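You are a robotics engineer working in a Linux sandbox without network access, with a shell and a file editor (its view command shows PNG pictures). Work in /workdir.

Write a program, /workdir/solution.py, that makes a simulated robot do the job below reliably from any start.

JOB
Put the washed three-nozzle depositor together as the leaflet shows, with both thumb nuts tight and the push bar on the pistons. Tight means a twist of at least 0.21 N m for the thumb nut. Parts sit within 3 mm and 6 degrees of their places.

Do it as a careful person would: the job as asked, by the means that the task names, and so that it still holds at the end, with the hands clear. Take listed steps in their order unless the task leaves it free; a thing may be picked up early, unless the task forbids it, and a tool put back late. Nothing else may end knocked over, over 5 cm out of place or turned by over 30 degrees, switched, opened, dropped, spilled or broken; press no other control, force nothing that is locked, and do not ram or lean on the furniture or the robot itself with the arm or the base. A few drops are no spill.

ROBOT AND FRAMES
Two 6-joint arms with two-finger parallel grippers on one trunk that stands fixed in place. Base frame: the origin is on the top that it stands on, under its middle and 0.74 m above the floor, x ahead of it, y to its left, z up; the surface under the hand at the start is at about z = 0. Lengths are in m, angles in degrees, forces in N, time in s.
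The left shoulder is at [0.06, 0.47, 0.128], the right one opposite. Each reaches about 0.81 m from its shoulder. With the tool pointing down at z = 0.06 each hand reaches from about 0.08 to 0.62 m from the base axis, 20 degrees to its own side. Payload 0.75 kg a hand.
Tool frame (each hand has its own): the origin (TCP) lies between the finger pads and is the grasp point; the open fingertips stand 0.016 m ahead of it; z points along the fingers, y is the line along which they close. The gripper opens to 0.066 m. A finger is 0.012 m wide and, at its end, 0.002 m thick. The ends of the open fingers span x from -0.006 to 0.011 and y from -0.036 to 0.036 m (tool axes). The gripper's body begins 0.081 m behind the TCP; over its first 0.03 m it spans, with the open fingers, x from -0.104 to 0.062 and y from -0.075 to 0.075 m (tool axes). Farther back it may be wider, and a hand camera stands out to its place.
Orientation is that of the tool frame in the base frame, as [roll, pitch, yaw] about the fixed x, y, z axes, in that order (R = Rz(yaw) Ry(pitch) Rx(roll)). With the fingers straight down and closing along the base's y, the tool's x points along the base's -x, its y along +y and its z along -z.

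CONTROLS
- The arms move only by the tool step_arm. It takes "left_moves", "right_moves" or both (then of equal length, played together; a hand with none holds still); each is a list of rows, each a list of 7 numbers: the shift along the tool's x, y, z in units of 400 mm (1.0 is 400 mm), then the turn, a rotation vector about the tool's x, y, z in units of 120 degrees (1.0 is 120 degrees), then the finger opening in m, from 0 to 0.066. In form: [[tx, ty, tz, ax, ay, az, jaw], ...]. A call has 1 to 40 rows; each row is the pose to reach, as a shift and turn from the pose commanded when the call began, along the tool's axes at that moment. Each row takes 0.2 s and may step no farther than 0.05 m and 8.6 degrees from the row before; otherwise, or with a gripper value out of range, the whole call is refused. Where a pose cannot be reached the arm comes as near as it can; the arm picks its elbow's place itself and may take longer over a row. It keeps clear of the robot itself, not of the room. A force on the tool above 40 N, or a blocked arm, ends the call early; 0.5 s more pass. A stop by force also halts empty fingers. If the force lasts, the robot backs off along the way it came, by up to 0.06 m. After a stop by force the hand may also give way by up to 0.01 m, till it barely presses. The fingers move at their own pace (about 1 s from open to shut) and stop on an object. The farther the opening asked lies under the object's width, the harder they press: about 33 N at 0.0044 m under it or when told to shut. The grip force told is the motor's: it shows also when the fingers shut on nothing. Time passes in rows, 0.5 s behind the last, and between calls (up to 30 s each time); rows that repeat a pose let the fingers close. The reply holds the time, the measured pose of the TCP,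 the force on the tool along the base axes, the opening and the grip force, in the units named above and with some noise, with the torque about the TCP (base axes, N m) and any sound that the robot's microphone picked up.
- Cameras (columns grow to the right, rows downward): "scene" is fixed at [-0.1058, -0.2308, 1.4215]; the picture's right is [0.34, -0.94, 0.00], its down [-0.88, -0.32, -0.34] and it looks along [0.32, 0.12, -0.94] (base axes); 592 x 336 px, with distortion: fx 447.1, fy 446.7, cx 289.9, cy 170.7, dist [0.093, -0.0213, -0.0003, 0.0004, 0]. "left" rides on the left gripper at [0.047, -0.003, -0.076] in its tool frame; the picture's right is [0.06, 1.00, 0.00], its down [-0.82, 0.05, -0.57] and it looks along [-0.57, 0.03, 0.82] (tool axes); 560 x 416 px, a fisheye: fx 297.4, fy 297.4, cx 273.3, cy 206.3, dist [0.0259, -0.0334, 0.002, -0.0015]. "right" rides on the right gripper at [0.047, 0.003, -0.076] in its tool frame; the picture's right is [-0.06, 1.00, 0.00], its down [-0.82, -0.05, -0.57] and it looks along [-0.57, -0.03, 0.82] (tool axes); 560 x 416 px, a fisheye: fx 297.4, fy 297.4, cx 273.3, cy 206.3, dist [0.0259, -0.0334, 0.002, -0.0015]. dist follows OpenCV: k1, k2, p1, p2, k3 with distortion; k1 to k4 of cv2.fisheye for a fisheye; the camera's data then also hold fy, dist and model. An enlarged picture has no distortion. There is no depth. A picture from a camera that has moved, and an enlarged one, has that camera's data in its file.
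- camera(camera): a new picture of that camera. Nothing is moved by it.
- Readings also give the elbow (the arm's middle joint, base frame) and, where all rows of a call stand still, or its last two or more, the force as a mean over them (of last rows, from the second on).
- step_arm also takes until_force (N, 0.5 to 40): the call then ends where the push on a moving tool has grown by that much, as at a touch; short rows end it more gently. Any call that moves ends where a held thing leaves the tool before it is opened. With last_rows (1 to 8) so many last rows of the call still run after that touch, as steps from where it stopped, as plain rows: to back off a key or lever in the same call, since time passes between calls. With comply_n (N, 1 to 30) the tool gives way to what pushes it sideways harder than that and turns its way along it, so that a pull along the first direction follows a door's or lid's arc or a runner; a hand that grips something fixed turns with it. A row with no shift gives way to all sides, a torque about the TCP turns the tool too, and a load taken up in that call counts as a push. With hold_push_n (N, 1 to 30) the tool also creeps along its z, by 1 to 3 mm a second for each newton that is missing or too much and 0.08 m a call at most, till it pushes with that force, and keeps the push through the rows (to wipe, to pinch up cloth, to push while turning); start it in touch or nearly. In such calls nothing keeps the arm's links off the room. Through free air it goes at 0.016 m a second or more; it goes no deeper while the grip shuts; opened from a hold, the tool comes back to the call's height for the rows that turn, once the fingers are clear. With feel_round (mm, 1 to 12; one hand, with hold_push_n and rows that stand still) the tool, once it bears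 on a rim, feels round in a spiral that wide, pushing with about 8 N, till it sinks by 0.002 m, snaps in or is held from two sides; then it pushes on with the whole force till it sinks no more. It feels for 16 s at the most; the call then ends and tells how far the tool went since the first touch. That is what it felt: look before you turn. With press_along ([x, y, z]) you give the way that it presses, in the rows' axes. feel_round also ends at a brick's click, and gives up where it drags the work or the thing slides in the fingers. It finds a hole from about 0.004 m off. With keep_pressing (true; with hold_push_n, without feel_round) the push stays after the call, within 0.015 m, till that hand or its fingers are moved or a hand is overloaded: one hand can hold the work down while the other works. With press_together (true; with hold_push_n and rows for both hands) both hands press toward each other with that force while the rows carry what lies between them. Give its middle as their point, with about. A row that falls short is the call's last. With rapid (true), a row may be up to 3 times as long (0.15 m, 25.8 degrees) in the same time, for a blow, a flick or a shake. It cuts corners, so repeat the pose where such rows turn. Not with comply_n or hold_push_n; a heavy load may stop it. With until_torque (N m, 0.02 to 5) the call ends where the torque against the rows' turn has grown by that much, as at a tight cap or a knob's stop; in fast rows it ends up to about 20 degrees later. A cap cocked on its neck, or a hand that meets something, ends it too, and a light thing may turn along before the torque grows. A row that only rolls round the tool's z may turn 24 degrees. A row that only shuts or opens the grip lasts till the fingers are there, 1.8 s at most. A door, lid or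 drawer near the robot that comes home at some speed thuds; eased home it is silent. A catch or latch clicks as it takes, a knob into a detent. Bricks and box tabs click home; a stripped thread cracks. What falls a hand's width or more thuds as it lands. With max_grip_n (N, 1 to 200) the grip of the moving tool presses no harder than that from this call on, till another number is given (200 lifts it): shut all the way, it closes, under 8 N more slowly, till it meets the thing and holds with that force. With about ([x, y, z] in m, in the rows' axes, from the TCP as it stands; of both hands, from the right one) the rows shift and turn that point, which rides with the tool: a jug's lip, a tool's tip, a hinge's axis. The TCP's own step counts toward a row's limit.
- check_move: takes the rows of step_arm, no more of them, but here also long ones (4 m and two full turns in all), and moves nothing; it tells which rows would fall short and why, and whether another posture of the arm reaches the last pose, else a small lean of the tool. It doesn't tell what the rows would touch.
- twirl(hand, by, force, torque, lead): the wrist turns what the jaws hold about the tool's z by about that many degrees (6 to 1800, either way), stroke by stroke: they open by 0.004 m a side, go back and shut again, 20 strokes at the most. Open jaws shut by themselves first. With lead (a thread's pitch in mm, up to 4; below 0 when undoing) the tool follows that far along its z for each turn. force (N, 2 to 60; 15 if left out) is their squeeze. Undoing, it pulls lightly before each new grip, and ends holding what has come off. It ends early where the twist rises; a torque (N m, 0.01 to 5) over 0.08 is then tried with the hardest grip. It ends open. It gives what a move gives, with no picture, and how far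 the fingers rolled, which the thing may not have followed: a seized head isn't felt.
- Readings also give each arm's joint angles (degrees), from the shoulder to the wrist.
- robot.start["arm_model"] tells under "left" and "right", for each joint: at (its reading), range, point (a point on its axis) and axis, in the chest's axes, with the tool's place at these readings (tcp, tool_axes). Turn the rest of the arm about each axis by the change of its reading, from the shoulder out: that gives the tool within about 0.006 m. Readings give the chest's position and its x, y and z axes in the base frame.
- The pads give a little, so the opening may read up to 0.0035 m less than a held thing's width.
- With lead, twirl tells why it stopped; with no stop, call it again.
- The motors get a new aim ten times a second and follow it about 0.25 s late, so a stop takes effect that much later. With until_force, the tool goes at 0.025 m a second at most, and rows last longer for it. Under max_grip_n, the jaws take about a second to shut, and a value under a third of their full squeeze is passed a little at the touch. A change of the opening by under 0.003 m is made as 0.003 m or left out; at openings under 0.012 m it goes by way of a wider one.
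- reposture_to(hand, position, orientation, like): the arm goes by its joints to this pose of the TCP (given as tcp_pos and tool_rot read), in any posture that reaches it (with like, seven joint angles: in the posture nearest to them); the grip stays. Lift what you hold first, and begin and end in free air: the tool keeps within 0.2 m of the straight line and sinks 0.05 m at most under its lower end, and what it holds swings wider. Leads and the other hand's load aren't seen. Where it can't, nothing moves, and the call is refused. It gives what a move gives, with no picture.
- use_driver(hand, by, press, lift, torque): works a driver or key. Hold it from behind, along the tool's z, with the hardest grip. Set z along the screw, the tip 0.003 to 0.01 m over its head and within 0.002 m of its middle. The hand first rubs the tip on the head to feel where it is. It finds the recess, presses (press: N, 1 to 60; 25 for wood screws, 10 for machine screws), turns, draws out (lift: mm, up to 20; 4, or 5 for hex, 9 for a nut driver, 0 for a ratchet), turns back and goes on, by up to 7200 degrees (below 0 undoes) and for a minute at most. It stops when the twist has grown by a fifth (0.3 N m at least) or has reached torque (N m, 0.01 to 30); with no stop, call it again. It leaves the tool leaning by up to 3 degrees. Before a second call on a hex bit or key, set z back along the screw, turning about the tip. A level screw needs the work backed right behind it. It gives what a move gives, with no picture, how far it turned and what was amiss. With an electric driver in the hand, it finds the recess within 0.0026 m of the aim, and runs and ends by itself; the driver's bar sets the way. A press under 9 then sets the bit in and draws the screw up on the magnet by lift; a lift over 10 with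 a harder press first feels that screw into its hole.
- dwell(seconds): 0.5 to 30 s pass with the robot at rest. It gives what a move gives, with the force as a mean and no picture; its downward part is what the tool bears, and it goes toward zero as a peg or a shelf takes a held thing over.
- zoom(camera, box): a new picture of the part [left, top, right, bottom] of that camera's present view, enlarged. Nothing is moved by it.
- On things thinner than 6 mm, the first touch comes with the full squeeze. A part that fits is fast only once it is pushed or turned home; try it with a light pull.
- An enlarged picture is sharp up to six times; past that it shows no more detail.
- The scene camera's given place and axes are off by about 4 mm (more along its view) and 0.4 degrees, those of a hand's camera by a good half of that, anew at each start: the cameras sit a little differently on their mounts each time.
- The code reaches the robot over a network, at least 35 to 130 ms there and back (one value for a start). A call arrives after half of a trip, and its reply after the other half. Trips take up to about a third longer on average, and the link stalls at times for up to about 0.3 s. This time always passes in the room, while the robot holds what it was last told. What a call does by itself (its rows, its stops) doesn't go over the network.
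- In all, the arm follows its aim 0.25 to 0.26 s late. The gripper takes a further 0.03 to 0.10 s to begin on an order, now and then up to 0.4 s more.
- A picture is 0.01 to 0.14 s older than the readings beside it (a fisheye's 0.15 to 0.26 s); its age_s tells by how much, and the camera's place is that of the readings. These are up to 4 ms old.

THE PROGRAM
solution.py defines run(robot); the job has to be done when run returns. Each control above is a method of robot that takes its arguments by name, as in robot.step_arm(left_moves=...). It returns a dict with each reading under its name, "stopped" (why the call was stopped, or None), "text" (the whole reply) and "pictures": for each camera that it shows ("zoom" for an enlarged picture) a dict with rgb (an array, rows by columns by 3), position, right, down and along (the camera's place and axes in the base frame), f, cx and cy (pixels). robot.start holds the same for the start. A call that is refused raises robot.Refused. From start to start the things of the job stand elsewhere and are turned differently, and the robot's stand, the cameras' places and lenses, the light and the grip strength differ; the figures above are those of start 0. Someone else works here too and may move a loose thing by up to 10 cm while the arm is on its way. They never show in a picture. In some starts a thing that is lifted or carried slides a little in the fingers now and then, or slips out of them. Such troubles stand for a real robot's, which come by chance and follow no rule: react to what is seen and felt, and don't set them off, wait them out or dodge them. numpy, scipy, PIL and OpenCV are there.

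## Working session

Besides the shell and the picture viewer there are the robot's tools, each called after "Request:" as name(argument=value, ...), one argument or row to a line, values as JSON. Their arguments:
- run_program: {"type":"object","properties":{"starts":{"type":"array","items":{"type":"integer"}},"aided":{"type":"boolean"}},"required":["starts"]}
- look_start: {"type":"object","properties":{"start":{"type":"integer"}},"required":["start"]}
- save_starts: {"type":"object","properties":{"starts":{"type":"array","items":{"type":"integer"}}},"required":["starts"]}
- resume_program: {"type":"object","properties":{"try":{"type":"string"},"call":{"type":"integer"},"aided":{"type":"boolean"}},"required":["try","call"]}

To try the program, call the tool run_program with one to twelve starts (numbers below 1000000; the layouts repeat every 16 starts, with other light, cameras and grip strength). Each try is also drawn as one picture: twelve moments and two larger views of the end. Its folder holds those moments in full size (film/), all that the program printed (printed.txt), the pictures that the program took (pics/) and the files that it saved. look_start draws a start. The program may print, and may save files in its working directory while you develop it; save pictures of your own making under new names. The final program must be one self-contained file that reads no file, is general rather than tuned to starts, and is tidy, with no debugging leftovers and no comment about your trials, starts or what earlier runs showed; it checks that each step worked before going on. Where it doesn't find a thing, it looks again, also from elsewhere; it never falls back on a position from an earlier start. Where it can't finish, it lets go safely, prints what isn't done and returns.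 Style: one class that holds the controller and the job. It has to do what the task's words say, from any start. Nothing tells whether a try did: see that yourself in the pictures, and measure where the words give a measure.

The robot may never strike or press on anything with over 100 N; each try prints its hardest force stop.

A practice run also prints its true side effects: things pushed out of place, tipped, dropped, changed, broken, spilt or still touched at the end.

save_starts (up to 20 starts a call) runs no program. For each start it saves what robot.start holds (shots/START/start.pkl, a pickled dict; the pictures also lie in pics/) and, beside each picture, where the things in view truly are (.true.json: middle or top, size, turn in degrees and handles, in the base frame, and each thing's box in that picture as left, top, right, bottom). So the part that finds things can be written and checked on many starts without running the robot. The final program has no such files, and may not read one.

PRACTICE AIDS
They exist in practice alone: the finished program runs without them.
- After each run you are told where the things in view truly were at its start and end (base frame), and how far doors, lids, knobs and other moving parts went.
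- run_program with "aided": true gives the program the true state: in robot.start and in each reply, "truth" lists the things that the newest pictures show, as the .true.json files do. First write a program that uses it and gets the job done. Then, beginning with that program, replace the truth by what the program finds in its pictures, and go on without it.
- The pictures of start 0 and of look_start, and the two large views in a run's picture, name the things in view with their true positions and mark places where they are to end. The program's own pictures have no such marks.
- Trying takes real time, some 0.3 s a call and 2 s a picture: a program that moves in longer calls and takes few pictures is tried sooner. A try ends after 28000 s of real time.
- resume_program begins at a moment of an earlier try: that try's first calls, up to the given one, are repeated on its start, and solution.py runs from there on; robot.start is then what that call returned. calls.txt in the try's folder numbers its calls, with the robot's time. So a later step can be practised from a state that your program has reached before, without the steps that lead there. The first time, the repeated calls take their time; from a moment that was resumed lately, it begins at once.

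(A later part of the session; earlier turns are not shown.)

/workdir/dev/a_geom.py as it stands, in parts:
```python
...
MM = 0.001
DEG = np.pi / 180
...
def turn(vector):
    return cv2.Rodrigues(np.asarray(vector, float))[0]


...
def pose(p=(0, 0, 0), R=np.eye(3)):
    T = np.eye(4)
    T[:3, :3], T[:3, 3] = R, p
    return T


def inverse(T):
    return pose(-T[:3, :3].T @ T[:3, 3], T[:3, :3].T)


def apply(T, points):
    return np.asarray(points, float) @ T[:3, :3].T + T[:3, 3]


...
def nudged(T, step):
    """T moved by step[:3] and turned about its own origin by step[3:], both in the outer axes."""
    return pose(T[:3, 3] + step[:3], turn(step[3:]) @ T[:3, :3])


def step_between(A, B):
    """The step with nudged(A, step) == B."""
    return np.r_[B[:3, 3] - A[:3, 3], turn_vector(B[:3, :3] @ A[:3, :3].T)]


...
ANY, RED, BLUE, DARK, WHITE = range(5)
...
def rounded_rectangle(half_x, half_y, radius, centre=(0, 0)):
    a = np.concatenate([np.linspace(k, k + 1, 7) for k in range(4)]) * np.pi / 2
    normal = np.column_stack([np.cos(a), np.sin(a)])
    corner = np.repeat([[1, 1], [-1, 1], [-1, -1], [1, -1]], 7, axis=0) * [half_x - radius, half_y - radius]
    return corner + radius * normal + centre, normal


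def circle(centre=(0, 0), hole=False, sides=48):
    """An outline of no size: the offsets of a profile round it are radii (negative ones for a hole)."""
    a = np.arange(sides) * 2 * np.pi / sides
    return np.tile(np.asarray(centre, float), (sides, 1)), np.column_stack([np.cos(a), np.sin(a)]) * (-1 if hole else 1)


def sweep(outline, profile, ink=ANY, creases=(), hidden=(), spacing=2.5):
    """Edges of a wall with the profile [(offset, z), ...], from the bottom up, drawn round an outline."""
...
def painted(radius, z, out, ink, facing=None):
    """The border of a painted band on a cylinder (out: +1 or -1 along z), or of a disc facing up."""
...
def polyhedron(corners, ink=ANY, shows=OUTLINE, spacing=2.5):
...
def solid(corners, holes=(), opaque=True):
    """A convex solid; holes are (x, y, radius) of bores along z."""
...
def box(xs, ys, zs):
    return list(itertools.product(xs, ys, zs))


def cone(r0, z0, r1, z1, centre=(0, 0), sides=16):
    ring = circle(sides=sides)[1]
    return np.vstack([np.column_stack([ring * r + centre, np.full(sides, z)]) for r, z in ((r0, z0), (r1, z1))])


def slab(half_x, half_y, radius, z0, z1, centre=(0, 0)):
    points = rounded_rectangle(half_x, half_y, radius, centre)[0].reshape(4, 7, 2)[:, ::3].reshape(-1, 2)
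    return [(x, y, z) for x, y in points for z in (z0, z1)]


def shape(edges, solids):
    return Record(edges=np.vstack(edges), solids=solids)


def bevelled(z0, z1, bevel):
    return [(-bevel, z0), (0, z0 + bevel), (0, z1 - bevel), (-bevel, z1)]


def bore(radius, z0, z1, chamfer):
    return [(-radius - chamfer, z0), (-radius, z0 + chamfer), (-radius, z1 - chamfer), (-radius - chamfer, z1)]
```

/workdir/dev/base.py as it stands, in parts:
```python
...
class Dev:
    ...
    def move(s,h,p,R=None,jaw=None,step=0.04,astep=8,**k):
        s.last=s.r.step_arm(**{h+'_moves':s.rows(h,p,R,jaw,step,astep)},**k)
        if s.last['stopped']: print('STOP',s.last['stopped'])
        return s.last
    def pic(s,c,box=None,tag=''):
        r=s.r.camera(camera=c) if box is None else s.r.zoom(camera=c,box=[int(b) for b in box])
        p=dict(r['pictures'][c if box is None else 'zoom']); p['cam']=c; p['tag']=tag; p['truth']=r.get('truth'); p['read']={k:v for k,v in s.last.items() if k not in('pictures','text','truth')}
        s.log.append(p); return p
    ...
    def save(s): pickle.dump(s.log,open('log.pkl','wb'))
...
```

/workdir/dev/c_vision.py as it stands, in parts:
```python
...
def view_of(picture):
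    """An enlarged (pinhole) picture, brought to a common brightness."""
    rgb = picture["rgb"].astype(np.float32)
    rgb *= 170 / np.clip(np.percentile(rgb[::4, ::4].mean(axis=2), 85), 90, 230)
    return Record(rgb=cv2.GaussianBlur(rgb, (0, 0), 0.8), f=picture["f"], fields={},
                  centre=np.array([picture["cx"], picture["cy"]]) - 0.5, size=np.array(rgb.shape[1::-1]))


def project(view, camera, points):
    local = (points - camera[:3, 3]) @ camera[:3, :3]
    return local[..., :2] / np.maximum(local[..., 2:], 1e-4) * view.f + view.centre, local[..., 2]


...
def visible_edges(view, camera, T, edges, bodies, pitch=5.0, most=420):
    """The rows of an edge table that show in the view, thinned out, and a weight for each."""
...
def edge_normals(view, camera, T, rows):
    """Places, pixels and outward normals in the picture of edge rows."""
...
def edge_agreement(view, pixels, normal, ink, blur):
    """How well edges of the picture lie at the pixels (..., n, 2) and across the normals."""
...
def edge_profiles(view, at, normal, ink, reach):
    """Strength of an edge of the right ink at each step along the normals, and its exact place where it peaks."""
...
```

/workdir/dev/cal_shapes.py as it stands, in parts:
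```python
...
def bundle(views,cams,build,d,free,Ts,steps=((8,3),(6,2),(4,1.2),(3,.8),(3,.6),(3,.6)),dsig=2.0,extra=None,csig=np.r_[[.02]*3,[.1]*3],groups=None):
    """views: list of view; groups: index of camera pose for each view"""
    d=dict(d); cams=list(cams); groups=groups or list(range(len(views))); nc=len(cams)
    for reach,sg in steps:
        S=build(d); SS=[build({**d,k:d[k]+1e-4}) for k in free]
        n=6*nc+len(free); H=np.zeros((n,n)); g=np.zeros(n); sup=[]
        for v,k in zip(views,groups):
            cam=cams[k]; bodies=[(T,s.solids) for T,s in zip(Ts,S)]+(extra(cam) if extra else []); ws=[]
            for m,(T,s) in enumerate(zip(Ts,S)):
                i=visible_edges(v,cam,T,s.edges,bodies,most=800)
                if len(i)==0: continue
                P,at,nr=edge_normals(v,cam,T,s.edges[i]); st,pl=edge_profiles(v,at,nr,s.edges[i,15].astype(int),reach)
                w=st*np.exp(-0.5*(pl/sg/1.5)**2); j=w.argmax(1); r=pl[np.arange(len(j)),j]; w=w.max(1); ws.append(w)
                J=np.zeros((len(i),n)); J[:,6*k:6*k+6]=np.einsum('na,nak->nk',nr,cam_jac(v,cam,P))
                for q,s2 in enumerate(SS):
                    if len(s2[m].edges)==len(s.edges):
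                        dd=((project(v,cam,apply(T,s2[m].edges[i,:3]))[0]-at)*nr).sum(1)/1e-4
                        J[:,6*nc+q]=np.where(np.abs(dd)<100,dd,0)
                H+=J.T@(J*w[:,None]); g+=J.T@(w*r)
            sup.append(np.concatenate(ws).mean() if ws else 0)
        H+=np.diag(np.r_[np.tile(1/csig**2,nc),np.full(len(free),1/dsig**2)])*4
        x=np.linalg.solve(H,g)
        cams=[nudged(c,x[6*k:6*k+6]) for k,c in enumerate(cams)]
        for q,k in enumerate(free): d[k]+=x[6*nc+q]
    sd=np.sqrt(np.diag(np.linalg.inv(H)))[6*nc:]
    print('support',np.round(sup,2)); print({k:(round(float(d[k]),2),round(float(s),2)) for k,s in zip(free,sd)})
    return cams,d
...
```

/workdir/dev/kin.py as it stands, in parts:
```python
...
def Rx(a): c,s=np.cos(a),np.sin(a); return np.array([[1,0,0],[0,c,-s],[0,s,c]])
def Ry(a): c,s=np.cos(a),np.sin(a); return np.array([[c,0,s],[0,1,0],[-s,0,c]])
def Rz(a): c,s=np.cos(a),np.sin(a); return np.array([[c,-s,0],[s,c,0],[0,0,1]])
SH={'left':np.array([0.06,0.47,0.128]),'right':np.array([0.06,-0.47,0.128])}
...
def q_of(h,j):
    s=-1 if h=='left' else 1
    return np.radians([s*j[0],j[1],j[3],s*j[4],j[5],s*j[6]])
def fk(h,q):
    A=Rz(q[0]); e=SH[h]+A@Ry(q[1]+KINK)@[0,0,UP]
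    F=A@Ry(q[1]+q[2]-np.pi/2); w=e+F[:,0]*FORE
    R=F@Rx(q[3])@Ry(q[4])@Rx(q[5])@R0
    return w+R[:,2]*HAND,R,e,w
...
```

View /workdir/pics/s.png

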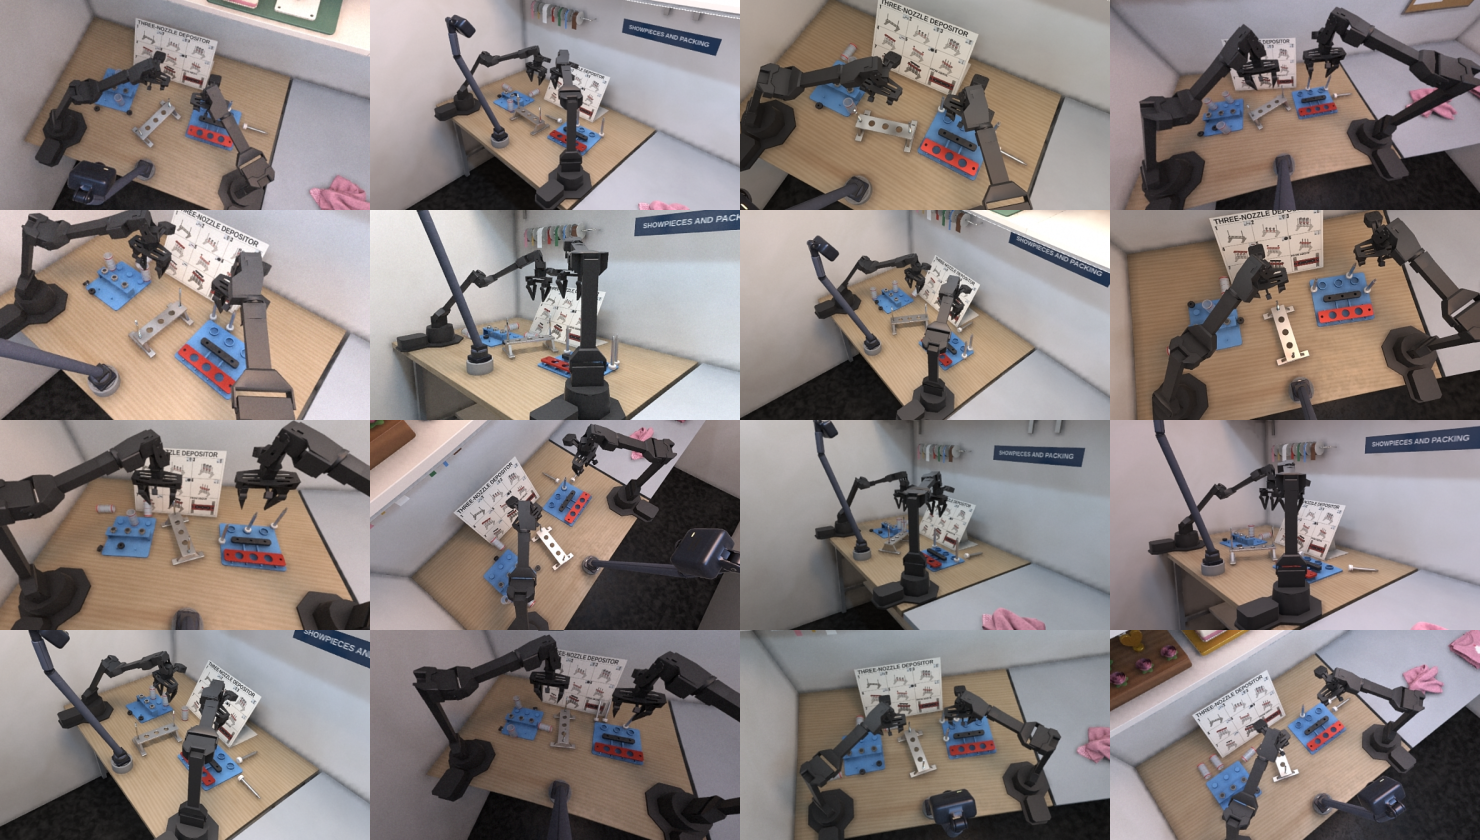

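```bash
cd /workdir; cat > dev/b_parts.py <<'E'


# ---------------------------------------------------------------- the parts
# Each stands on its origin, with z up, as it does in the finished depositor.

SEATS = (-56.0, 0.0, 56.0)
STUDS = (-102.3, 102.3)
DECK, STUD_TOP, BOARD_TOP = 62.0, 171.0, 8.0


def frame_shape():
    holes = [(x, 0, 12.4) for x in SEATS]
    edges = [sweep(rounded_rectangle(116, 28.4, 3.6), bevelled(53, DECK, 0.6))]
    edges += [sweep(circle((x, 0), True, 24), [(-13.3, 53), (-13.3, DECK)], creases=(1,)) for x in SEATS]
    solids = [solid(slab(116, 28.4, 3.6, 53, DECK), holes)]
    for x in STUDS:
        leg = [(x + a, b * half, z) for a in (-5.9, 5.9) for b in (-1, 1) for half, z in ((50, 11), (26.5, 53))]
        edges += [sweep(rounded_rectangle(13.2, 70, 2, (x, 0)), bevelled(0, 11, 1)), polyhedron(leg),
                  sweep(circle((x, 0)), [(4, DECK + 5), (4, STUD_TOP - 1.9), (3, STUD_TOP)], hidden=(0,))]
        solids += [solid(slab(13.2, 70, 2, 0, 11, (x, 0))), solid(leg), solid(cone(4, DECK, 4, STUD_TOP, (x, 0))),
                   solid(cone(7.5, DECK, 7.5, DECK + 5, (x, 0)))]
    return shape("frame", edges, solids)


def plate_shape():
    holes = [(x, 0, 16.2) for x in SEATS] + [(x, 0, 4.9) for x in STUDS]
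    edges = [sweep(rounded_rectangle(116, 26, 7.7), bevelled(0, 8, 0.5), RED)]
    edges += [sweep(circle((x, 0), True, 24), bore(r, 0, 8, 1), RED, creases=(3,)) for x, _, r in holes]
    return shape("clamp plate", edges, [solid(slab(116, 26, 7.7, 0, 8), holes)])


def bar_shape():
    edges = [sweep(rounded_rectangle(82, 14, 10), bevelled(0, 14, 0.8), DARK)]
    edges += [sweep(circle((x, 0), True, 24), bore(4.6, 0, 14, 1.5), DARK, creases=(3,)) for x in SEATS]
    return shape("push bar", edges, [solid(slab(82, 14, 10, 0, 14), [(x, 0, 4.6) for x in SEATS])])


def nozzle_shape():
    edges = [sweep(circle(), [(5.4, 0), (11.6, 30)], hidden=(1,)),
             sweep(circle(), [(15, 30), (15, 40), (13, 44)], creases=(2,)), painted(9, 44, 1, ANY, Z)]
    solids = [solid(cone(15, 30, 15, 40)), solid(cone(15, 40, 13, 44)), solid(cone(5.4, 0, 11.6, 30))]
    return shape("nozzle", edges, solids, round=True)


def barrel_shape():
    edges = [sweep(circle(), [(19.2, 0), (20, 0.8), (20, 79.2), (19.2, 80)]),
             painted(16.5, 0, 1, ANY, -Z), painted(16.5, 80, 1, ANY, Z)]
    for low, high in ((1.8, 6.8), (19.5, 20.5), (39.5, 40.5), (59.5, 60.5), (73.2, 78.2)):
        edges += [painted(20, low, -1, RED), painted(20, high, 1, RED)]
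    return shape("barrel", edges, [solid(cone(20, 0, 20, 80), [(0, 0, 15.5)])], round=True)


def piston_shape():
    edges = [sweep(circle(), [(13, 0), (15, 3), (15, 15), (14, 16)], WHITE),
             painted(15, 9.2, -1, RED), painted(15, 10.5, 1, RED),
             sweep(circle(), [(5.5, 16), (5.5, 118)], hidden=(0,), creases=(1,)),
             sweep(circle(), [(4.2, 118), (4.2, 127), (1.8, 132)], hidden=(0,))]
    solids = [solid(cone(15, 0, 15, 16)), solid(cone(5.5, 16, 5.5, 118)), solid(cone(4.2, 118, 4, 132))]
    return shape("piston", edges, solids, round=True)


def nut_shape():
    edges = [sweep(circle(), [(13.5, 5), (14.5, 6), (14.5, 16), (13.5, 17)], DARK),
             sweep(circle(), [(8, 0), (8, 5)], DARK, hidden=(1,)),
             sweep(circle(hole=True), [(-4.3, 0), (-4.3, 17)], creases=(1,), hidden=(0, 1))]
    return shape("thumb nut", edges, [solid(cone(15, 5, 15, 17)), solid(cone(8, 0, 8, 5))], round=True)


RACK = [(x, -12.0) for x in (-61.7, 0, 61.7)]


def left_drainer_shape():
    edges = [sweep(rounded_rectangle(100, 110, 12), bevelled(0, BOARD_TOP, 1), BLUE),
             sweep(rounded_rectangle(95, 21, 2, (0, -12)), bevelled(42, 48, 0.7))]
    solids = [solid(slab(100, 110, 12, 0, BOARD_TOP)), solid(slab(95, 21, 2, 42, 48, (0, -12)), [(x, y, 12.4) for x, y in RACK])]
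    solids += [solid(box((x - 4, x + 4), (-33, 9), (BOARD_TOP, 42))) for x in (-91, 91)]
    solids += [solid(cone(3.5, BOARD_TOP, 3.5, 16, (x, -78))) for x in (-40, 40)]
    for x in (-67, 0, 67):
        edges.append(sweep(circle((x, 68), False, 24), [(14.5, BOARD_TOP), (14.5, 13), (12.5, 16)], hidden=(0,), creases=(2,)))
        solids.append(solid(cone(14.5, BOARD_TOP, 14.5, 16, (x, 68))))
    return shape("barrel drainer", edges, solids)


def right_drainer_shape():
    edges = [sweep(rounded_rectangle(125, 110, 12), bevelled(0, BOARD_TOP, 1), BLUE)]
    solids = [solid(slab(125, 110, 12, 0, BOARD_TOP))]
    for x in (-70, 0, 70):
        edges.append(sweep(circle((x, 72), False, 24), [(19, BOARD_TOP), (19, 18)], hidden=(0,), creases=(1,)))
        solids.append(solid(cone(19, BOARD_TOP, 19, 18, (x, 72)), [(x, 72, 16)]))
    return shape("piston drainer", edges, solids)


def leaflet_shape():
    board = [(x, y + d, z) for x in (-210, 210) for y, z in ((-90, 4), (30, 265)) for d in (0, 3)]
    return shape("leaflet", [polyhedron(board)], [solid(board + box((-210, 210), (-96.5, 96.5), (0, 4)))])


FRAME, PLATE, BAR = frame_shape(), plate_shape(), bar_shape()
NOZZLE, BARREL, PISTON, NUT = nozzle_shape(), barrel_shape(), piston_shape(), nut_shape()
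LEFT_DRAINER, RIGHT_DRAINER, LEAFLET = left_drainer_shape(), right_drainer_shape(), leaflet_shape()

# A finger, as (x, distance outside the gripping plane, z) in the tool's axes, and the rest of the hand.
FINGER = [box((0, 10), (0, 2), (16,)) + box((-15, 19.5), (5, 24), (-33,)),
          box((-15, 19.5), (5, 24), (-33,)) + box((-24, 30), (7, 26), (-46, -58)) + box((-20, 20), (8, 42), (-81,))]
HAND_BODY = [solid(box((-22, 22), (-56, 56), (-115, -81))), solid(box((-104, -22), (-26, 26), (-130, -81))),
             solid(box((-35, 35), (-35, 35), (-200, -115)))]
CAMERA_BODY = solid(box((22, 62), (-20, 20), (-110, -68)))


def finger_solids(opening):
    return [solid([(x, side * (opening / MM / 2 + y), z) for x, y, z in piece]) for side in (-1, 1) for piece in FINGER]
E
python3 - <<'E'
import re
s=open('/workdir/dev/a_geom.py').read()
s=s.replace('''def shape(edges, solids):
    return Record(edges=np.vstack(edges), solids=solids)
''','''def shape(name, edges, solids, round=False):
    corners = np.vstack([part.corners for part in solids])
    return Record(name=name, edges=np.vstack(edges), solids=solids, round=round, corners=corners, height=corners[:, 2].max())
''')
open('/workdir/dev/a_geom.py','w').write(s)
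E
cat >> dev/c_vision.py <<'E'


def pixel_rates(view, camera, origin, points):
    """How the pixels of points move (n, 2, 6) with a step of the body that carries them."""
    local = (points - camera[:3, 3]) @ camera[:3, :3]
    slope = local[:, :2] / local[:, 2:]
    shift = (camera[:3, :2].T - slope[:, :, None] * camera[:3, 2]) * (view.f / local[:, 2, None, None])
    return np.concatenate([shift, np.cross((points - origin)[:, None], shift)], axis=2)


def root_of(covariance):
    values, vectors = np.linalg.eigh(covariance)
    return vectors * np.sqrt(values.clip(1e-14))


def searched(view, camera, T, rows, root, rng):
    """The likeliest pose round T, as a step in units of the root of its covariance."""
    points, at, normal = edge_normals(view, camera, T, rows)
    rates = (pixel_rates(view, camera, T[:3, 3], points) @ root).astype(np.float32)
    across = np.einsum("na,nak->nk", normal, rates)
    stiffness = across.T @ across / len(rows)
    spread = np.sqrt(np.trace(stiffness))
    if spread < 1.2:
        return np.zeros(6)
    at, ink = at.astype(np.float32), rows[:, 15].astype(np.int32)
    blurs = [blur for blur in (10, 10, 5, 5) if blur < 0.8 * spread] + [2.5, 2.5]
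    tries = rng.normal(size=(int(np.clip(spread * 150, 500, 5000)), 6)) * 1.2
    for blur in blurs:
        pixels = at + (tries.astype(np.float32) @ rates.reshape(-1, 6).T).reshape(len(tries), -1, 2)
        score = edge_agreement(view, pixels, normal, ink, blur).mean(axis=1) - 0.004 * (tries ** 2).sum(axis=1)
        best = tries[np.argsort(-score)[:int(6 * blur)]]
        scatter = root_of(np.linalg.inv(stiffness / (0.4 * blur) ** 2 + 4 * np.eye(6)))
        children = np.repeat(best, 24, axis=0)
        tries = np.vstack([best, children + rng.normal(size=children.shape) @ scatter.T])
    return best[0]


def fit(view, camera, guess, covariance, form, bodies, rng):
    """The pose of a shape in a view, from a guess of that covariance; None if too little of it shows."""
    def shown(T, most):
        return form.edges[visible_edges(view, camera, T, form.edges, bodies + [(T, form.solids)], most=most)]

    rows = shown(guess, 140)
    if len(rows) < 10:
        return None
    root = root_of(covariance)
    step = searched(view, camera, guess, rows, root, rng)
    for reach, sigma, anew in ((6, 3.0, True), (4, 2.0, False), (3, 1.2, True), (3, 1.0, False), (3, 0.9, False)):
        T = nudged(guess, root @ step)
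        rows = shown(T, 400) if anew else rows
        if len(rows) < 10:
            return None
        points, at, normal = edge_normals(view, camera, T, rows)
        strength, place = edge_profiles(view, at, normal, rows[:, 15].astype(int), reach)
        weights = strength * np.exp(-0.5 * (place / sigma) ** 2)
        weight, miss = weights.max(axis=1), place[np.arange(len(rows)), weights.argmax(axis=1)]
        rates = np.einsum("na,nak->nk", normal, pixel_rates(view, camera, T[:3, 3], points))
        weighed = rates.T * weight / (2 * sigma ** 2)
        information, pull = weighed @ rates, weighed @ miss
        step = step + np.linalg.solve(root.T @ information @ root + np.eye(6), root.T @ pull - step)
    return Record(pose=nudged(guess, root @ step), seen_at=T, information=information, pull=pull,
                  support=weight.mean(), count=len(rows), surprise=np.linalg.norm(step))
E
cat > dev/lib.py <<'E'
import pickle,sys,time
for _f in ('a_geom','b_parts','c_vision'): exec(open(f'/workdir/dev/{_f}.py').read())
sys.path.insert(0,'/workdir/dev')
SHAPES={'depositor frame':FRAME,'depositor nozzle':NOZZLE,'depositor barrel':BARREL,'depositor piston':PISTON,'clamp plate':PLATE,'push bar':BAR,'thumb nut':NUT,'barrel drainer':LEFT_DRAINER,'piston drainer':RIGHT_DRAINER,'depositor leaflet':LEAFLET}
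def true_pose(t):
    R=turn(Z*t['yaw']*DEG)@turn(X*t['tilt']*DEG); return pose(np.array(t['centre'])-R[:,2]*t['size'][2]/2,R)
def cam_of(p):
    R=np.array([p['right'],p['down'],p['along']]).T; u,_,vt=np.linalg.svd(R); return pose(p['position'],u@vt)
def tcp_of(r,h): return pose(r[h+'_tcp_pos'],Rotation.from_euler('xyz',r[h+'_tool_rot'],degrees=True).as_matrix())
def draw(p,cam,items,scale=1,extra=()):
    v=view_of(p); im=cv2.resize(p['rgb'],None,fx=scale,fy=scale,interpolation=cv2.INTER_CUBIC)
    bodies=[(T,s.solids) for T,s in items]+list(extra)
    for T,s in items:
        i=visible_edges(v,cam,T,s.edges,bodies,pitch=4/scale,most=1500)
        at=(project(v,cam,apply(T,s.edges[i,:3]))[0]+0.5)*scale-0.5
        for (x,y),k in zip(at,s.edges[i,15]): cv2.circle(im,(int(x*16),int(y*16)),10,[(0,255,0),(0,255,255),(255,255,0),(255,0,255),(255,0,0)][int(k)],-1,cv2.LINE_AA,4)
    return im
def show(ims,cols=3,size=None,path='/workdir/pics/s.png'):
    if size: ims=[cv2.resize(i,(size,size*i.shape[0]//i.shape[1]),interpolation=cv2.INTER_AREA) for i in ims]
    ims=ims+[0*ims[0]]*(-len(ims)%cols)
    cv2.imwrite(path,np.vstack([np.hstack(ims[i:i+cols]) for i in range(0,len(ims),cols)])[...,::-1])
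def adjoint(a,b):
    """step about point a -> step about point b"""
    A=np.eye(6); d=np.asarray(b)-a; A[:3,3:]=-np.array([[0,-d[2],d[1]],[d[2],0,-d[0]],[-d[1],d[0],0]]); return A
np.set_printoptions(suppress=True,linewidth=200)
E
cat > dev/cal7.py <<'E'
exec(open('/workdir/dev/lib.py').read())
rng=np.random.default_rng(0); out={}
for s in (2,7,12):
    L=pickle.load(open(f'runs/006_start{s}/log.pkl','rb')); th={}
    for p in L:
        for t in p['truth']: th[(t['name'],tuple(t['centre']))]=t
    items=[(true_pose(t),SHAPES[t['name']]) for t in th.values()]
    for h in('left','right'):
      prev=np.zeros(6); first=True
      for n,p in enumerate(L):
        if p['tag']!='pose' or p['cam']!=h: continue
        v=view_of(p); tcp=tcp_of(p['read'],h); M=inverse(tcp)@cam_of(p); t0=time.time()
        best=None
        for rep in range(3):
            e=np.zeros(6); P=np.diag(np.r_[[.007]*3,[3*DEG]*3]**2); log=[]; tot=0
            cand=[(T,f) for T,f in items if f in (FRAME,LEFT_DRAINER,RIGHT_DRAINER,PLATE,BAR)]
            cand.sort(key=lambda a:-len(visible_edges(v,tcp@M,a[0],a[1].edges,[(tcp,finger_solids(.066)+HAND_BODY)],most=2000)))
            for T,f in cand:
                tool=nudged(tcp,e); cam=tool@M; A=-adjoint(tool[:3,3],T[:3,3])
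                bodies=[(a,b.solids) for a,b in items if a is not T]+[(tool,finger_solids(.066)+HAND_BODY)]
                F=np.diag(np.r_[[.0004]*2,.0002,.001,.001,.005]**2)
                r=fit(v,cam,T,A@P@A.T+F,f,bodies,rng)
                if r is None: continue
                log.append((f.name[:6],r.count,round(float(r.support),2)))
                if r.support<0.35: continue
                tot+=r.count*(r.support-0.2)
                K=np.linalg.inv(np.eye(6)+r.information@F); H=K@r.information; g=K@(r.pull+r.information@step_between(T,r.seen_at))
                P=np.linalg.inv(np.linalg.inv(P)+A.T@H@A); d=P@A.T@g; e=step_between(tcp,nudged(tool,d))
            if best is None or tot>best[0]: best=(tot,e,P,log)
        tot,e,P,log=best
        print(s,h,n,(e[:3]*1e3).round(1),(e[3:]/DEG).round(2),log,round(time.time()-t0,1))
        out[s,h,n]=(nudged(tcp,e)@M,P,tot)
pickle.dump(out,open('dev/cal7.pkl','wb'))
E
python3 dev/cal7.py | head -50
```

```text
2 left 14 [-1.  -1.3 -2.1] [-0.19  2.14 -1.06] [('frame', 246, 0.62), ('barrel', 282, 0.73)] 0.3
2 left 15 [11.  10.8 -0.2] [ 2.7   0.88 -0.82] [('frame', 386, 0.68), ('barrel', 108, 0.64), ('piston', 57, 0.67), ('clamp ', 48, 0.71)] 0.3
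2 left 16 [ 1.1 -2.  -0.3] [ 0.34  2.48 -1.13] [('barrel', 273, 0.76), ('frame', 198, 0.6), ('piston', 52, 0.6), ('clamp ', 38, 0.64), ('push b', 23, 0.55)] 0.3
2 left 17 [12.9  9.8 -1.7] [2.63 1.25 0.36] [('frame', 341, 0.73), ('clamp ', 151, 0.8), ('piston', 50, 0.79), ('barrel', 37, 0.87)] 0.3
2 left 18 [ 2.6  5.6 -0.5] [ 2.84  0.98 -0.12] [('barrel', 286, 0.76)] 0.2
2 left 19 [ 5.   5.7 -1.6] [2.95 0.94 0.22] [('frame', 400, 0.72), ('clamp ', 105, 0.79), ('piston', 40, 0.8), ('barrel', 41, 0.86)] 0.3
2 left 20 [ 2.9 -0.6  0.4] [ 1.71  2.04 -1.25] [('barrel', 283, 0.82), ('frame', 124, 0.52)] 0.2
2 left 21 [ 5.   7.5 -2.9] [ 2.45  1.62 -0.21] [('frame', 399, 0.68), ('piston', 105, 0.64), ('clamp ', 89, 0.59), ('push b', 23, 0.42)] 0.3
2 left 22 [ 2.  -0.9 -1.9] [1.03 2.51 0.22] [('barrel', 265, 0.8), ('frame', 199, 0.62)] 0.2
2 left 23 [ 5.8  9.5 -4.3] [ 3.83 -0.17 -0.62] [('frame', 399, 0.52), ('clamp ', 94, 0.61), ('piston', 57, 0.59), ('push b', 48, 0.48)] 0.3
2 left 24 [ 1.3  4.9 -0.6] [ 1.48  1.56 -0.49] [('barrel', 276, 0.8), ('frame', 45, 0.74)] 0.2
2 left 25 [11.1 12.   0.4] [ 2.64  0.31 -0.07] [('frame', 309, 0.72), ('clamp ', 101, 0.8), ('piston', 44, 0.85), ('barrel', 50, 0.73)] 0.3
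2 left 26 [ 0.5 -0.5  0.5] [0.79 2.93 0.02] [('barrel', 296, 0.74), ('frame', 184, 0.56)] 0.2
2 left 27 [ 8.  10.4 -4.3] [ 3.12  0.48 -1.29] [('frame', 388, 0.75), ('barrel', 154, 0.71), ('clamp ', 91, 0.83), ('piston', 65, 0.78), ('push b', 50, 0.57)] 0.3
2 left 28 [ 3.1 -0.9  1. ] [ 1.15  1.89 -0.66] [('barrel', 272, 0.79), ('frame', 160, 0.5)] 0.2
2 left 29 [ 4.  5. -7.] [ 4.82 -3.91  2.04] [('frame', 400, 0.55), ('barrel', 112, 0.21), ('piston', 57, 0.55), ('clamp ', 53, 0.58)] 0.3
2 right 44 [-2.9 -4.7  2.7] [-0.84  0.47  3.33] [('clamp ', 314, 0.79), ('piston', 225, 0.78), ('frame', 128, 0.54), ('push b', 122, 0.6)] 0.3
2 right 45 [ 5.1 -7.   0.2] [-2.52  0.29  1.14] [('frame', 382, 0.71), ('barrel', 113, 0.71), ('piston', 66, 0.83), ('clamp ', 41, 0.71)] 0.3
2 right 46 [ 0.2 -2.1 -2.6] [-2.06  0.87  2.83] [('clamp ', 328, 0.81), ('piston', 217, 0.83), ('frame', 94, 0.55), ('push b', 145, 0.69)] 0.3
2 right 47 [ 4.9 -7.7  1.6] [-2.11 -0.12  0.82] [('frame', 306, 0.7), ('clamp ', 195, 0.83), ('barrel', 86, 0.71), ('piston', 84, 0.93), ('push b', 69, 0.62)] 0.3
2 right 48 [ 0.9 -1.7  0.5] [-1.18  1.17  2.9 ] [('clamp ', 361, 0.81), ('piston', 229, 0.87), ('push b', 129, 0.6), ('frame', 95, 0.54)] 0.3
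2 right 49 [ 3.3 -5.4 -0.1] [-2.46 -0.05  1.95] [('frame', 367, 0.69), ('barrel', 106, 0.67), ('piston', 48, 0.9)] 0.2
2 right 50 [ 6.2 -2.9  1.4] [-2.92  0.05  1.61] [('clamp ', 398, 0.79), ('piston', 199, 0.8), ('frame', 95, 0.44), ('push b', 121, 0.51)] 0.3
2 right 51 [ 2.6 -6.3  0.3] [-2.41  0.24  1.42] [('frame', 348, 0.7), ('barrel', 117, 0.74), ('piston', 76, 0.91), ('clamp ', 69, 0.73)] 0.2
2 right 52 [ 1.2 -1.5 -0.3] [-2.41  0.61  1.23] [('piston', 240, 0.77), ('clamp ', 234, 0.77), ('push b', 123, 0.69), ('frame', 63, 0.35)] 0.3
2 right 53 [ 4.  -6.1  1.3] [-2.26  0.04  1.61] [('frame', 400, 0.57), ('piston', 148, 0.73), ('clamp ', 157, 0.71), ('push b', 73, 0.45), ('barrel', 26, 0.58)] 0.3
2 right 54 [ 0.8  1.  -0.5] [-1.21  0.55  3.37] [('clamp ', 312, 0.81), ('piston', 207, 0.85), ('frame', 197, 0.56), ('push b', 119, 0.59)] 0.3
2 right 55 [ 2.1 -4.8  1. ] [-2.61 -0.68  2.11] [('frame', 391, 0.66), ('barrel', 116, 0.63)] 0.2
2 right 56 [ 4.  -1.4  0.7] [-2.76  0.91  1.77] [('clamp ', 259, 0.87), ('piston', 193, 0.77), ('push b', 146, 0.67)] 0.2
2 right 57 [ 3.3 -5.  -1.4] [-1.88 -0.52  2.47] [('frame', 354, 0.74), ('clamp ', 143, 0.73), ('piston', 117, 0.74), ('barrel', 90, 0.72), ('push b', 72, 0.7)] 0.3
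2 right 58 [1.3 1.8 1.1] [-1.19  0.74  1.82] [('clamp ', 367, 0.82), ('piston', 231, 0.85), ('push b', 146, 0.71), ('frame', 18, 0.76)] 0.3
2 right 59 [-3.1 -7.4 -1.6] [-2.53 -3.15  0.28] [('frame', 338, 0.57), ('clamp ', 228, 0.56), ('piston', 155, 0.55), ('push b', 87, 0.22), ('barrel', 32, 0.36)] 0.3
7 left 14 [ 1.4 -4.3 10.8] [-5.34  0.8   4.27] [('barrel', 247, 0.68), ('frame', 175, 0.69), ('clamp ', 81, 0.63), ('piston', 37, 0.54), ('push b', 26, 0.32)] 0.3
7 left 15 [-4.5  3.2  6.3] [-3.67  3.9   2.35] [('frame', 333, 0.71), ('barrel', 89, 0.59), ('clamp ', 108, 0.68), ('piston', 61, 0.73), ('push b', 30, 0.4)] 0.3
7 left 16 [ 0.4 -7.8  8.6] [-4.58  1.05  4.65] [('barrel', 240, 0.72), ('frame', 155, 0.58), ('piston', 59, 0.69), ('clamp ', 56, 0.63), ('push b', 15, 0.31)] 0.3
7 left 17 [-0.9  2.7  4. ] [-3.27  4.53  2.2 ] [('frame', 374, 0.71), ('clamp ', 122, 0.68), ('piston', 81, 0.76)] 0.2
7 left 18 [-8.3 -1.6 -2.5] [-4.35  2.47  1.46] [('barrel', 238, 0.78)] 0.2
7 left 19 [-11.5  -0.6   8.4] [-2.9   3.75  4.06] [('frame', 324, 0.74), ('clamp ', 185, 0.66), ('piston', 65, 0.89)] 0.2
7 left 20 [-4.2 -5.7 -1.3] [-5.34  1.3   2.43] [('barrel', 289, 0.82), ('frame', 27, 0.6)] 0.2
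7 left 21 [-6.1  0.3 10.5] [-3.34  4.02  4.58] [('frame', 388, 0.61), ('piston', 136, 0.74), ('clamp ', 104, 0.63), ('push b', 44, 0.44)] 0.3
7 left 22 [ -9.5 -10.3  -5.9] [-6.82  3.07  3.28] [('barrel', 305, 0.77), ('frame', 243, 0.64), ('piston', 43, 0.56), ('clamp ', 16, 0.71)] 0.2
7 left 23 [-5.   4.6  8.7] [-3.26  3.32  3.17] [('frame', 400, 0.52), ('clamp ', 114, 0.66), ('piston', 82, 0.81), ('push b', 41, 0.52)] 0.2
7 left 24 [-4.7 -7.3 -2.8] [-5.2   0.99  1.82] [('barrel', 242, 0.8), ('frame', 79, 0.53)] 0.2
7 left 25 [-0.4  5.5  9.6] [-3.24  3.6   3.07] [('frame', 330, 0.71), ('piston', 80, 0.78), ('clamp ', 63, 0.57), ('barrel', 24, 0.74)] 0.2
7 left 26 [-2.7 -8.8  2.4] [-4.45  1.19  3.99] [('barrel', 318, 0.64), ('frame', 186, 0.62), ('piston', 15, 0.38), ('clamp ', 32, 0.45)] 0.2
7 left 27 [-6.4  3.4  6.6] [-3.16  3.91  2.12] [('frame', 246, 0.71), ('barrel', 125, 0.72), ('clamp ', 191, 0.74), ('piston', 97, 0.79), ('push b', 68, 0.56)] 0.2
7 left 28 [-1.5 -7.5  0. ] [-4.08 -0.02  4.24] [('barrel', 267, 0.77), ('frame', 122, 0.58)] 0.2
7 left 29 [-4.   3.   5.8] [-3.36  4.52  3.12] [('frame', 399, 0.69), ('clamp ', 178, 0.66), ('piston', 93, 0.83), ('barrel', 35, 0.63)] 0.3
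7 right 44 [2.2 4.6 3.7] [ 0.49 -2.38  1.34] [('clamp ', 283, 0.73), ('piston', 199, 0.75), ('push b', 160, 0.64), ('frame', 62, 0.15)] 0.3
7 right 45 [-6.5  9.6 -0. ] [ 2.07 -1.22  1.06] [('frame', 374, 0.63), ('clamp ', 163, 0.65), ('barrel', 104, 0.64), ('piston', 66, 0.9)] 0.2
```

```bash
cd /workdir; python3 dev/cal7.py >/tmp/o.txt; cat > dev/cal8.py <<'E'
exec(open('/workdir/dev/lib.py').read())
import kin
from scipy.optimize import least_squares
out=pickle.load(open('dev/cal7.pkl','rb'))
def chain(h,q):
    A=kin.Rz(q[0]); s=kin.SH[h]; e=s+A@kin.Ry(q[1]+kin.KINK)@[0,0,kin.UP]
    F=A@kin.Ry(q[1]+q[2]-np.pi/2); w=e+F[:,0]*kin.FORE; G=F@kin.Rx(q[3]); R=G@kin.Ry(q[4])@kin.Rx(q[5])@kin.R0
    ax=np.array([Z,A[:,1],A[:,1],F[:,0],G[:,1],R[:,2]]); pt=np.array([s,s,e,w,w,w])
    ms=[(0.8,(s+e)/2+0.2*(e-s),1),(0.75,e+(w-e)*.6,2),(0.9,w+R[:,2]*0.1-R[:,0]*0.02,5)]
    tau=np.array([sum(m*np.cross(c-pt[j],-9.8*Z)@ax[j] for m,c,k in ms if k>=j) for j in range(6)])
    return ax,pt,tau,w+R[:,2]*.2
for s in (2,7,12):
    L=pickle.load(open(f'runs/006_start{s}/log.pkl','rb'))
    for h in('left','right'):
        D=[];qprev=None
        for n,p in enumerate(L):
            if p['cam']!=h: continue
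            q=kin.q_of(h,p['read'][h+'_joint angles'])
            if p['tag']=='pose':
                cam,P,tot=out[s,h,n]; tcp=tcp_of(p['read'],h); M=inverse(tcp)@cam_of(p); e=step_between(tcp,cam@inverse(M))
                ax,pt,tau,t=chain(h,q); J=np.vstack([np.cross(ax,t-pt).T,ax.T]); R=tcp[:3,:3]
                Mo=np.block([[R,0*R],[0*R,R]]); Mo=adjoint(cam[:3,3],tcp[:3,3])@Mo
                D.append(dict(e=e,J=J,tau=tau,Mo=Mo,P=P,sg=np.sign(q-qprev),q=q,dq=q-qprev))
            qprev=q
        for name,feat in (('off',lambda d:[]),('sag',lambda d:[d['J']*d['tau']*DEG*.5]),('sag+lag',lambda d:[d['J']*d['tau']*DEG*.5,d['J']*d['sg']*DEG*.5]),('sag+base',lambda d:[d['J']*d['tau']*DEG*.5,adjoint(kin.SH[h],chain(h,d['q'])[3])*np.r_[[.003]*3,[.5*DEG]*3]]),('sag+gain',lambda d:[d['J']*d['tau']*DEG*.5,d['J']*d['q']*.02])):
            A=[np.hstack([d['J']*2*DEG,d['Mo']*np.r_[[.0015]*3,[.2*DEG]*3]]+feat(d)) for d in D]; w=np.ones(len(D))
            W=[np.linalg.inv(d['P']+np.diag(np.r_[[.0005]*3,[.15*DEG]*3]**2)) for d in D]
            for it in range(10):
                H=np.eye(A[0].shape[1])+sum(k*a.T@x@a for a,x,k in zip(A,W,w)); th=np.linalg.solve(H,sum(k*a.T@x@d['e'] for a,x,d,k in zip(A,W,D,w)))
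                r=np.array([d['e']-a@th for a,d in zip(A,D)]); chi=np.array([a@x@a for a,x in zip(r,W)]); w=1/(1+chi/20)
            print(s,h,name,'med|r|',(np.median(abs(r),0)*np.r_[[1e3]*3,[1/DEG]*3]*1.48).round(2),'chi',np.median(chi).round(1),'off',(th[:6]*2).round(1),'mount',(th[6:9]*1.5).round(1),(th[12:]*.5).round(2))
            if name=='sag': print('    chi',chi.round(0))
E
python3 dev/cal8.py
```

```text
2 left off med|r| [1.24 5.7  1.68 0.65 0.49 0.81] chi 89.4 off [ 1.   1.1 -0.9  0.2  2.4  1.1] mount [-1.9  0.4 -1.5] []
2 left sag med|r| [1.63 4.88 0.5  0.58 0.43 0.87] chi 63.7 off [ 1.   1.9 -2.6  0.1  2.8  1.1] mount [-2.1  0.5 -0.5] [ 0.   -0.1   0.32 -0.24  1.05  0.02]
    chi [ 46.  53.  60. 152.  19.  38. 102.  59. 182. 180.  42.  94.  67.  52.  79. 307.]
2 left sag+lag med|r| [1.09 1.44 1.02 0.42 0.49 0.6 ] chi 23.6 off [ 0.8  2.3 -2.8  0.3  3.   1.1] mount [-1.9  0.8  0.7] [ 0.   -0.16  0.31 -0.46  0.54 -0.08 -0.5  -0.3  -0.51 -0.06 -0.07 -0.72]
2 left sag+base med|r| [0.78 3.05 1.11 0.29 0.4  0.7 ] chi 30.4 off [ 0.1 -0.7  2.2 -0.1  1.9  0.3] mount [-1.3  0.9 -2.1] [ 0.    0.06 -0.15  0.5   0.82  0.01  2.1  -0.56  0.08 -0.08 -0.53  0.01]
2 left sag+gain med|r| [1.56 1.44 0.9  0.62 0.53 0.87] chi 29.5 off [-0.5  2.4 -0.9  0.2  2.   1. ] mount [-1.8  1.1 -4.6] [ 0.   -0.16  0.69 -0.09  0.69  0.14 -0.65 -0.52 -0.7  -0.16 -0.03 -0.23]
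2 right off med|r| [1.41 2.58 2.01 0.31 0.36 0.88] chi 41.5 off [-0.3  0.5 -0.9 -0.8  2.  -2.5] mount [0.4 0.4 0.2] []
2 right sag med|r| [0.94 2.06 0.96 0.26 0.4  1.  ] chi 31.6 off [-0.3  1.7  0.1 -0.8  2.2 -2.5] mount [ 0.4 -0.   0.5] [ 0.   -0.13 -0.36  0.06  1.11 -0.02]
    chi [ 67.  35.  32.  68.  29.   8.  26.  10.  31.  14.  57.  69.  22.  12.  87. 261.]
2 right sag+lag med|r| [1.89 0.66 1.06 0.27 0.22 0.33] chi 16.2 off [-0.2  1.4 -1.4 -0.8  2.2 -2.5] mount [ 0.3 -0.2  0.1] [ 0.   -0.08  0.05  0.11  0.27  0.02 -0.17 -0.37 -0.35 -0.04 -0.06 -0.6 ]
2 right sag+base med|r| [0.67 1.94 1.2  0.25 0.35 0.88] chi 26.3 off [ 0.4 -0.2  1.9 -0.8  2.  -1.9] mount [ 0.2  0.2 -0.2] [ 0.   -0.02 -0.43  0.57  0.83 -0.07  1.27  0.37 -0.12 -0.03 -0.01  0.02]
2 right sag+gain med|r| [1.32 1.43 0.79 0.31 0.34 0.33] chi 14.4 off [ 0.8  2.2 -0.1 -0.9  1.6 -2.3] mount [ 0.  -0.1 -0.8] [ 0.   -0.2  -0.07  0.2   1.02  0.01 -0.4  -0.02 -0.2  -0.09  0.07 -0.18]
7 left off med|r| [1.46 3.15 1.34 0.33 0.4  0.89] chi 61.7 off [ 1.4 -1.7  1.9 -4.8 -1.8 -2.2] mount [-1.3  1.6 -1.8] []
7 left sag med|r| [1.27 2.51 1.6  0.28 0.33 0.88] chi 58.6 off [ 1.4 -1.4  3.5 -4.9 -1.7 -2.3] mount [-1.6  1.5 -0.9] [ 0.   -0.03 -0.46  0.62  1.23  0.  ]
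    chi [ 33.  21.  13.  72.  34.  81.  43.  69. 261. 116. 114.  85.  28.  60.  57.   3.]
7 left sag+lag med|r| [0.81 1.72 1.23 0.19 0.25 0.54] chi 23.5 off [ 1.4 -2.2  1.9 -4.7 -1.3 -2.3] mount [-0.5  0.7  2. ] [ 0.    0.1  -0.15  0.03  0.06 -0.05 -0.18 -0.67 -0.54 -0.22 -0.21 -0.66]
7 left sag+base med|r| [1.13 2.04 1.16 0.37 0.37 0.88] chi 42.9 off [ 0.8 -2.1  2.8 -4.5 -1.8 -2.8] mount [-2.   0.6 -0.5] [ 0.    0.08 -0.26  0.71  0.95  0.    0.33  0.41  0.14 -0.33  0.38  0.05]
7 left sag+gain med|r| [1.8  1.11 1.56 0.24 0.39 0.63] chi 29.6 off [ 1.  -0.5  3.8 -4.9 -0.  -2.4] mount [-1.1  0.8 -0.6] [ 0.   -0.21  0.14 -0.06  0.16  0.07 -0.19 -0.23 -0.75 -0.55 -0.49 -0.23]
7 right off med|r| [2.92 1.89 1.3  0.18 0.58 0.37] chi 32.3 off [ 0.7 -0.5  1.1 -0.1 -2.4 -1. ] mount [-4.8 -2.1 -0.5] []
7 right sag med|r| [2.73 1.19 0.91 0.31 0.48 0.46] chi 25.1 off [ 0.7 -1.3  2.2 -0.1 -2.4 -1.1] mount [-5.1 -2.3  0.6] [ 0.    0.08 -0.26  0.78  0.69 -0.15]
    chi [10. 27. 17. 51. 60. 24. 30. 12.  6. 16. 31. 20. 30. 27.  8. 31.]
7 right sag+lag med|r| [1.14 1.3  0.93 0.32 0.35 0.33] chi 12.4 off [ 0.8 -1.3  2.3 -0.2 -2.3 -1.1] mount [-4.6 -2.3  1.3] [ 0.    0.09 -0.32  0.4   0.7  -0.07 -0.2  -0.03 -0.01 -0.11 -0.02 -0.4 ]
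7 right sag+base med|r| [0.98 1.61 0.94 0.21 0.31 0.42] chi 20.1 off [ 0.1 -0.9  1.7 -0.  -1.6 -1.6] mount [-4.7 -2.3 -1.1] [ 0.    0.04 -0.42  0.39  0.77 -0.13 -0.69  0.36 -1.01 -0.14 -0.01  0.01]
7 right sag+gain med|r| [1.61 2.13 0.89 0.3  0.4  0.35] chi 18.4 off [ 1.3 -0.7  2.6 -0.1 -1.5 -1. ] mount [-4.7 -2.4  0.3] [ 0.   -0.02 -0.23 -0.03  0.16 -0.13 -0.27  0.08 -0.17 -0.45 -0.27 -0.1 ]
12 left off med|r| [2.65 3.47 0.75 0.45 0.52 0.4 ] chi 21.9 off [-1.3  0.2  0.3  2.8 -0.9 -1.4] mount [ 0.1 -1.3 -2.2] []
12 left sag med|r| [3.13 2.75 0.75 0.35 0.54 0.43] chi 20.5 off [-1.3  0.  -0.8  2.7 -0.7 -1.4] mount [-0.5 -1.3 -0.9] [ 0.    0.02  0.22  1.07  0.02 -0.02]
    chi [ 20.   9.  23. 101.  17.  30.  13.  12.  62. 138.  33.  19.  21.   9.  18.  43.]
12 left sag+lag med|r| [1.31 1.46 0.54 0.22 0.39 0.18] chi 10.2 off [-1.4  0.3 -0.4  2.9 -0.6 -1.5] mount [-0.6 -0.5  0.1] [ 0.   -0.04  0.1  -0.13  0.32 -0.06 -0.25  0.03 -0.05 -0.38 -0.04 -0.28]
12 left sag+base med|r| [1.63 1.62 0.52 0.22 0.42 0.44] chi 11.7 off [-1.  -0.9  1.6  2.5 -1.  -1.2] mount [-0.3 -0.6 -1.5] [ 0.    0.05 -0.05  1.13  0.2  -0.03  0.5  -0.68 -0.01  0.15 -0.43 -0.06]
12 left sag+gain med|r| [1.58 1.5  0.8  0.26 0.47 0.29] chi 14.0 off [-2.3 -0.2  0.3  2.7 -1.6 -1.5] mount [-0.2 -0.5 -3. ] [ 0.    0.07  0.24  0.37  0.1   0.07 -0.44 -0.32 -0.21 -0.39  0.13 -0.11]
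12 right off med|r| [1.99 2.13 0.66 0.36 0.71 0.66] chi 31.8 off [-0.5 -0.9  1.1  2.7 -1.9  1. ] mount [-3.3  0.8 -0.2] []
12 right sag med|r| [1.74 2.03 1.07 0.47 0.46 0.73] chi 30.3 off [-0.5 -1.3  1.7  2.7 -1.7  1. ] mount [-3.7  0.9  1. ] [ 0.    0.04 -0.18  0.92  0.26 -0.18]
    chi [27. 14. 86. 42. 45. 17. 19. 54. 63. 26. 35. 34. 12. 49. 13. 10.]
12 right sag+lag med|r| [1.74 1.71 0.55 0.29 0.3  0.32] chi 18.6 off [-0.4 -1.6  1.5  2.7 -1.9  0.9] mount [-4.1  0.8  0.7] [ 0.    0.08 -0.07  0.51  0.11  0.02 -0.15 -0.16 -0.19 -0.16 -0.03 -0.55]
12 right sag+base med|r| [1.35 1.91 0.95 0.35 0.42 0.73] chi 20.3 off [-0.9 -0.3  1.2  2.8 -1.3  0.6] mount [-3.7  0.8  0.3] [ 0.   -0.03 -0.26  0.59  0.57 -0.17 -0.56 -0.01 -0.51  0.07 -0.31 -0.05]
12 right sag+gain med|r| [1.22 1.51 0.69 0.38 0.4  0.49] chi 20.7 off [ 0.4 -1.6  3.2  2.6 -0.7  1. ] mount [-4.2  0.3  0.8] [ 0.    0.11 -0.19 -0.07 -0.06 -0.15 -0.33 -0.54 -0.41 -0.53 -0.32 -0.13]
```

```bash
cd /workdir; cat > dev/e4.py <<'E'
def run(robot):
    d=Dev(robot); h='left'; BOX=[113,0,433,240]
    d.move('right',[0.25,-0.35,0.28],tool(0))
    d.move(h,[0.29,0.10,0.22],tool(-30),astep=6); d.move(h,[0.29,0.10,0.22],tool(-30))
    q0=q_of(h,d.last[h+'_joint angles'])
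    def goq(q):
        p,R,_,_=fk(h,q); d.move(h,p,R,step=0.02,astep=3)
    def rest(t): d.last=robot.dwell(seconds=t)
    for j in range(6):
        for s in (1,-1):
            goq(q0+np.eye(6)[j]*s*np.radians(5 if j<3 else 10)); goq(q0)
            d.pic(h,BOX,f'j{j} {s} now'); rest(1.0); d.pic(h,BOX,f'j{j} {s} later')
    for s in [1]*4+[-1]*6+[1]*4:
        p,R=d.pose(h); d.move(h,p+np.array([0.85,0.53,0])*s*0.003,R); rest(0.5); d.pic(h,BOX,f'step {s}')
    d.save()
E
(cat dev/base.py; sed '/^if __name__/,$d' dev/kin.py; cat dev/e4.py) > solution.py
```

```text
(no output)
```

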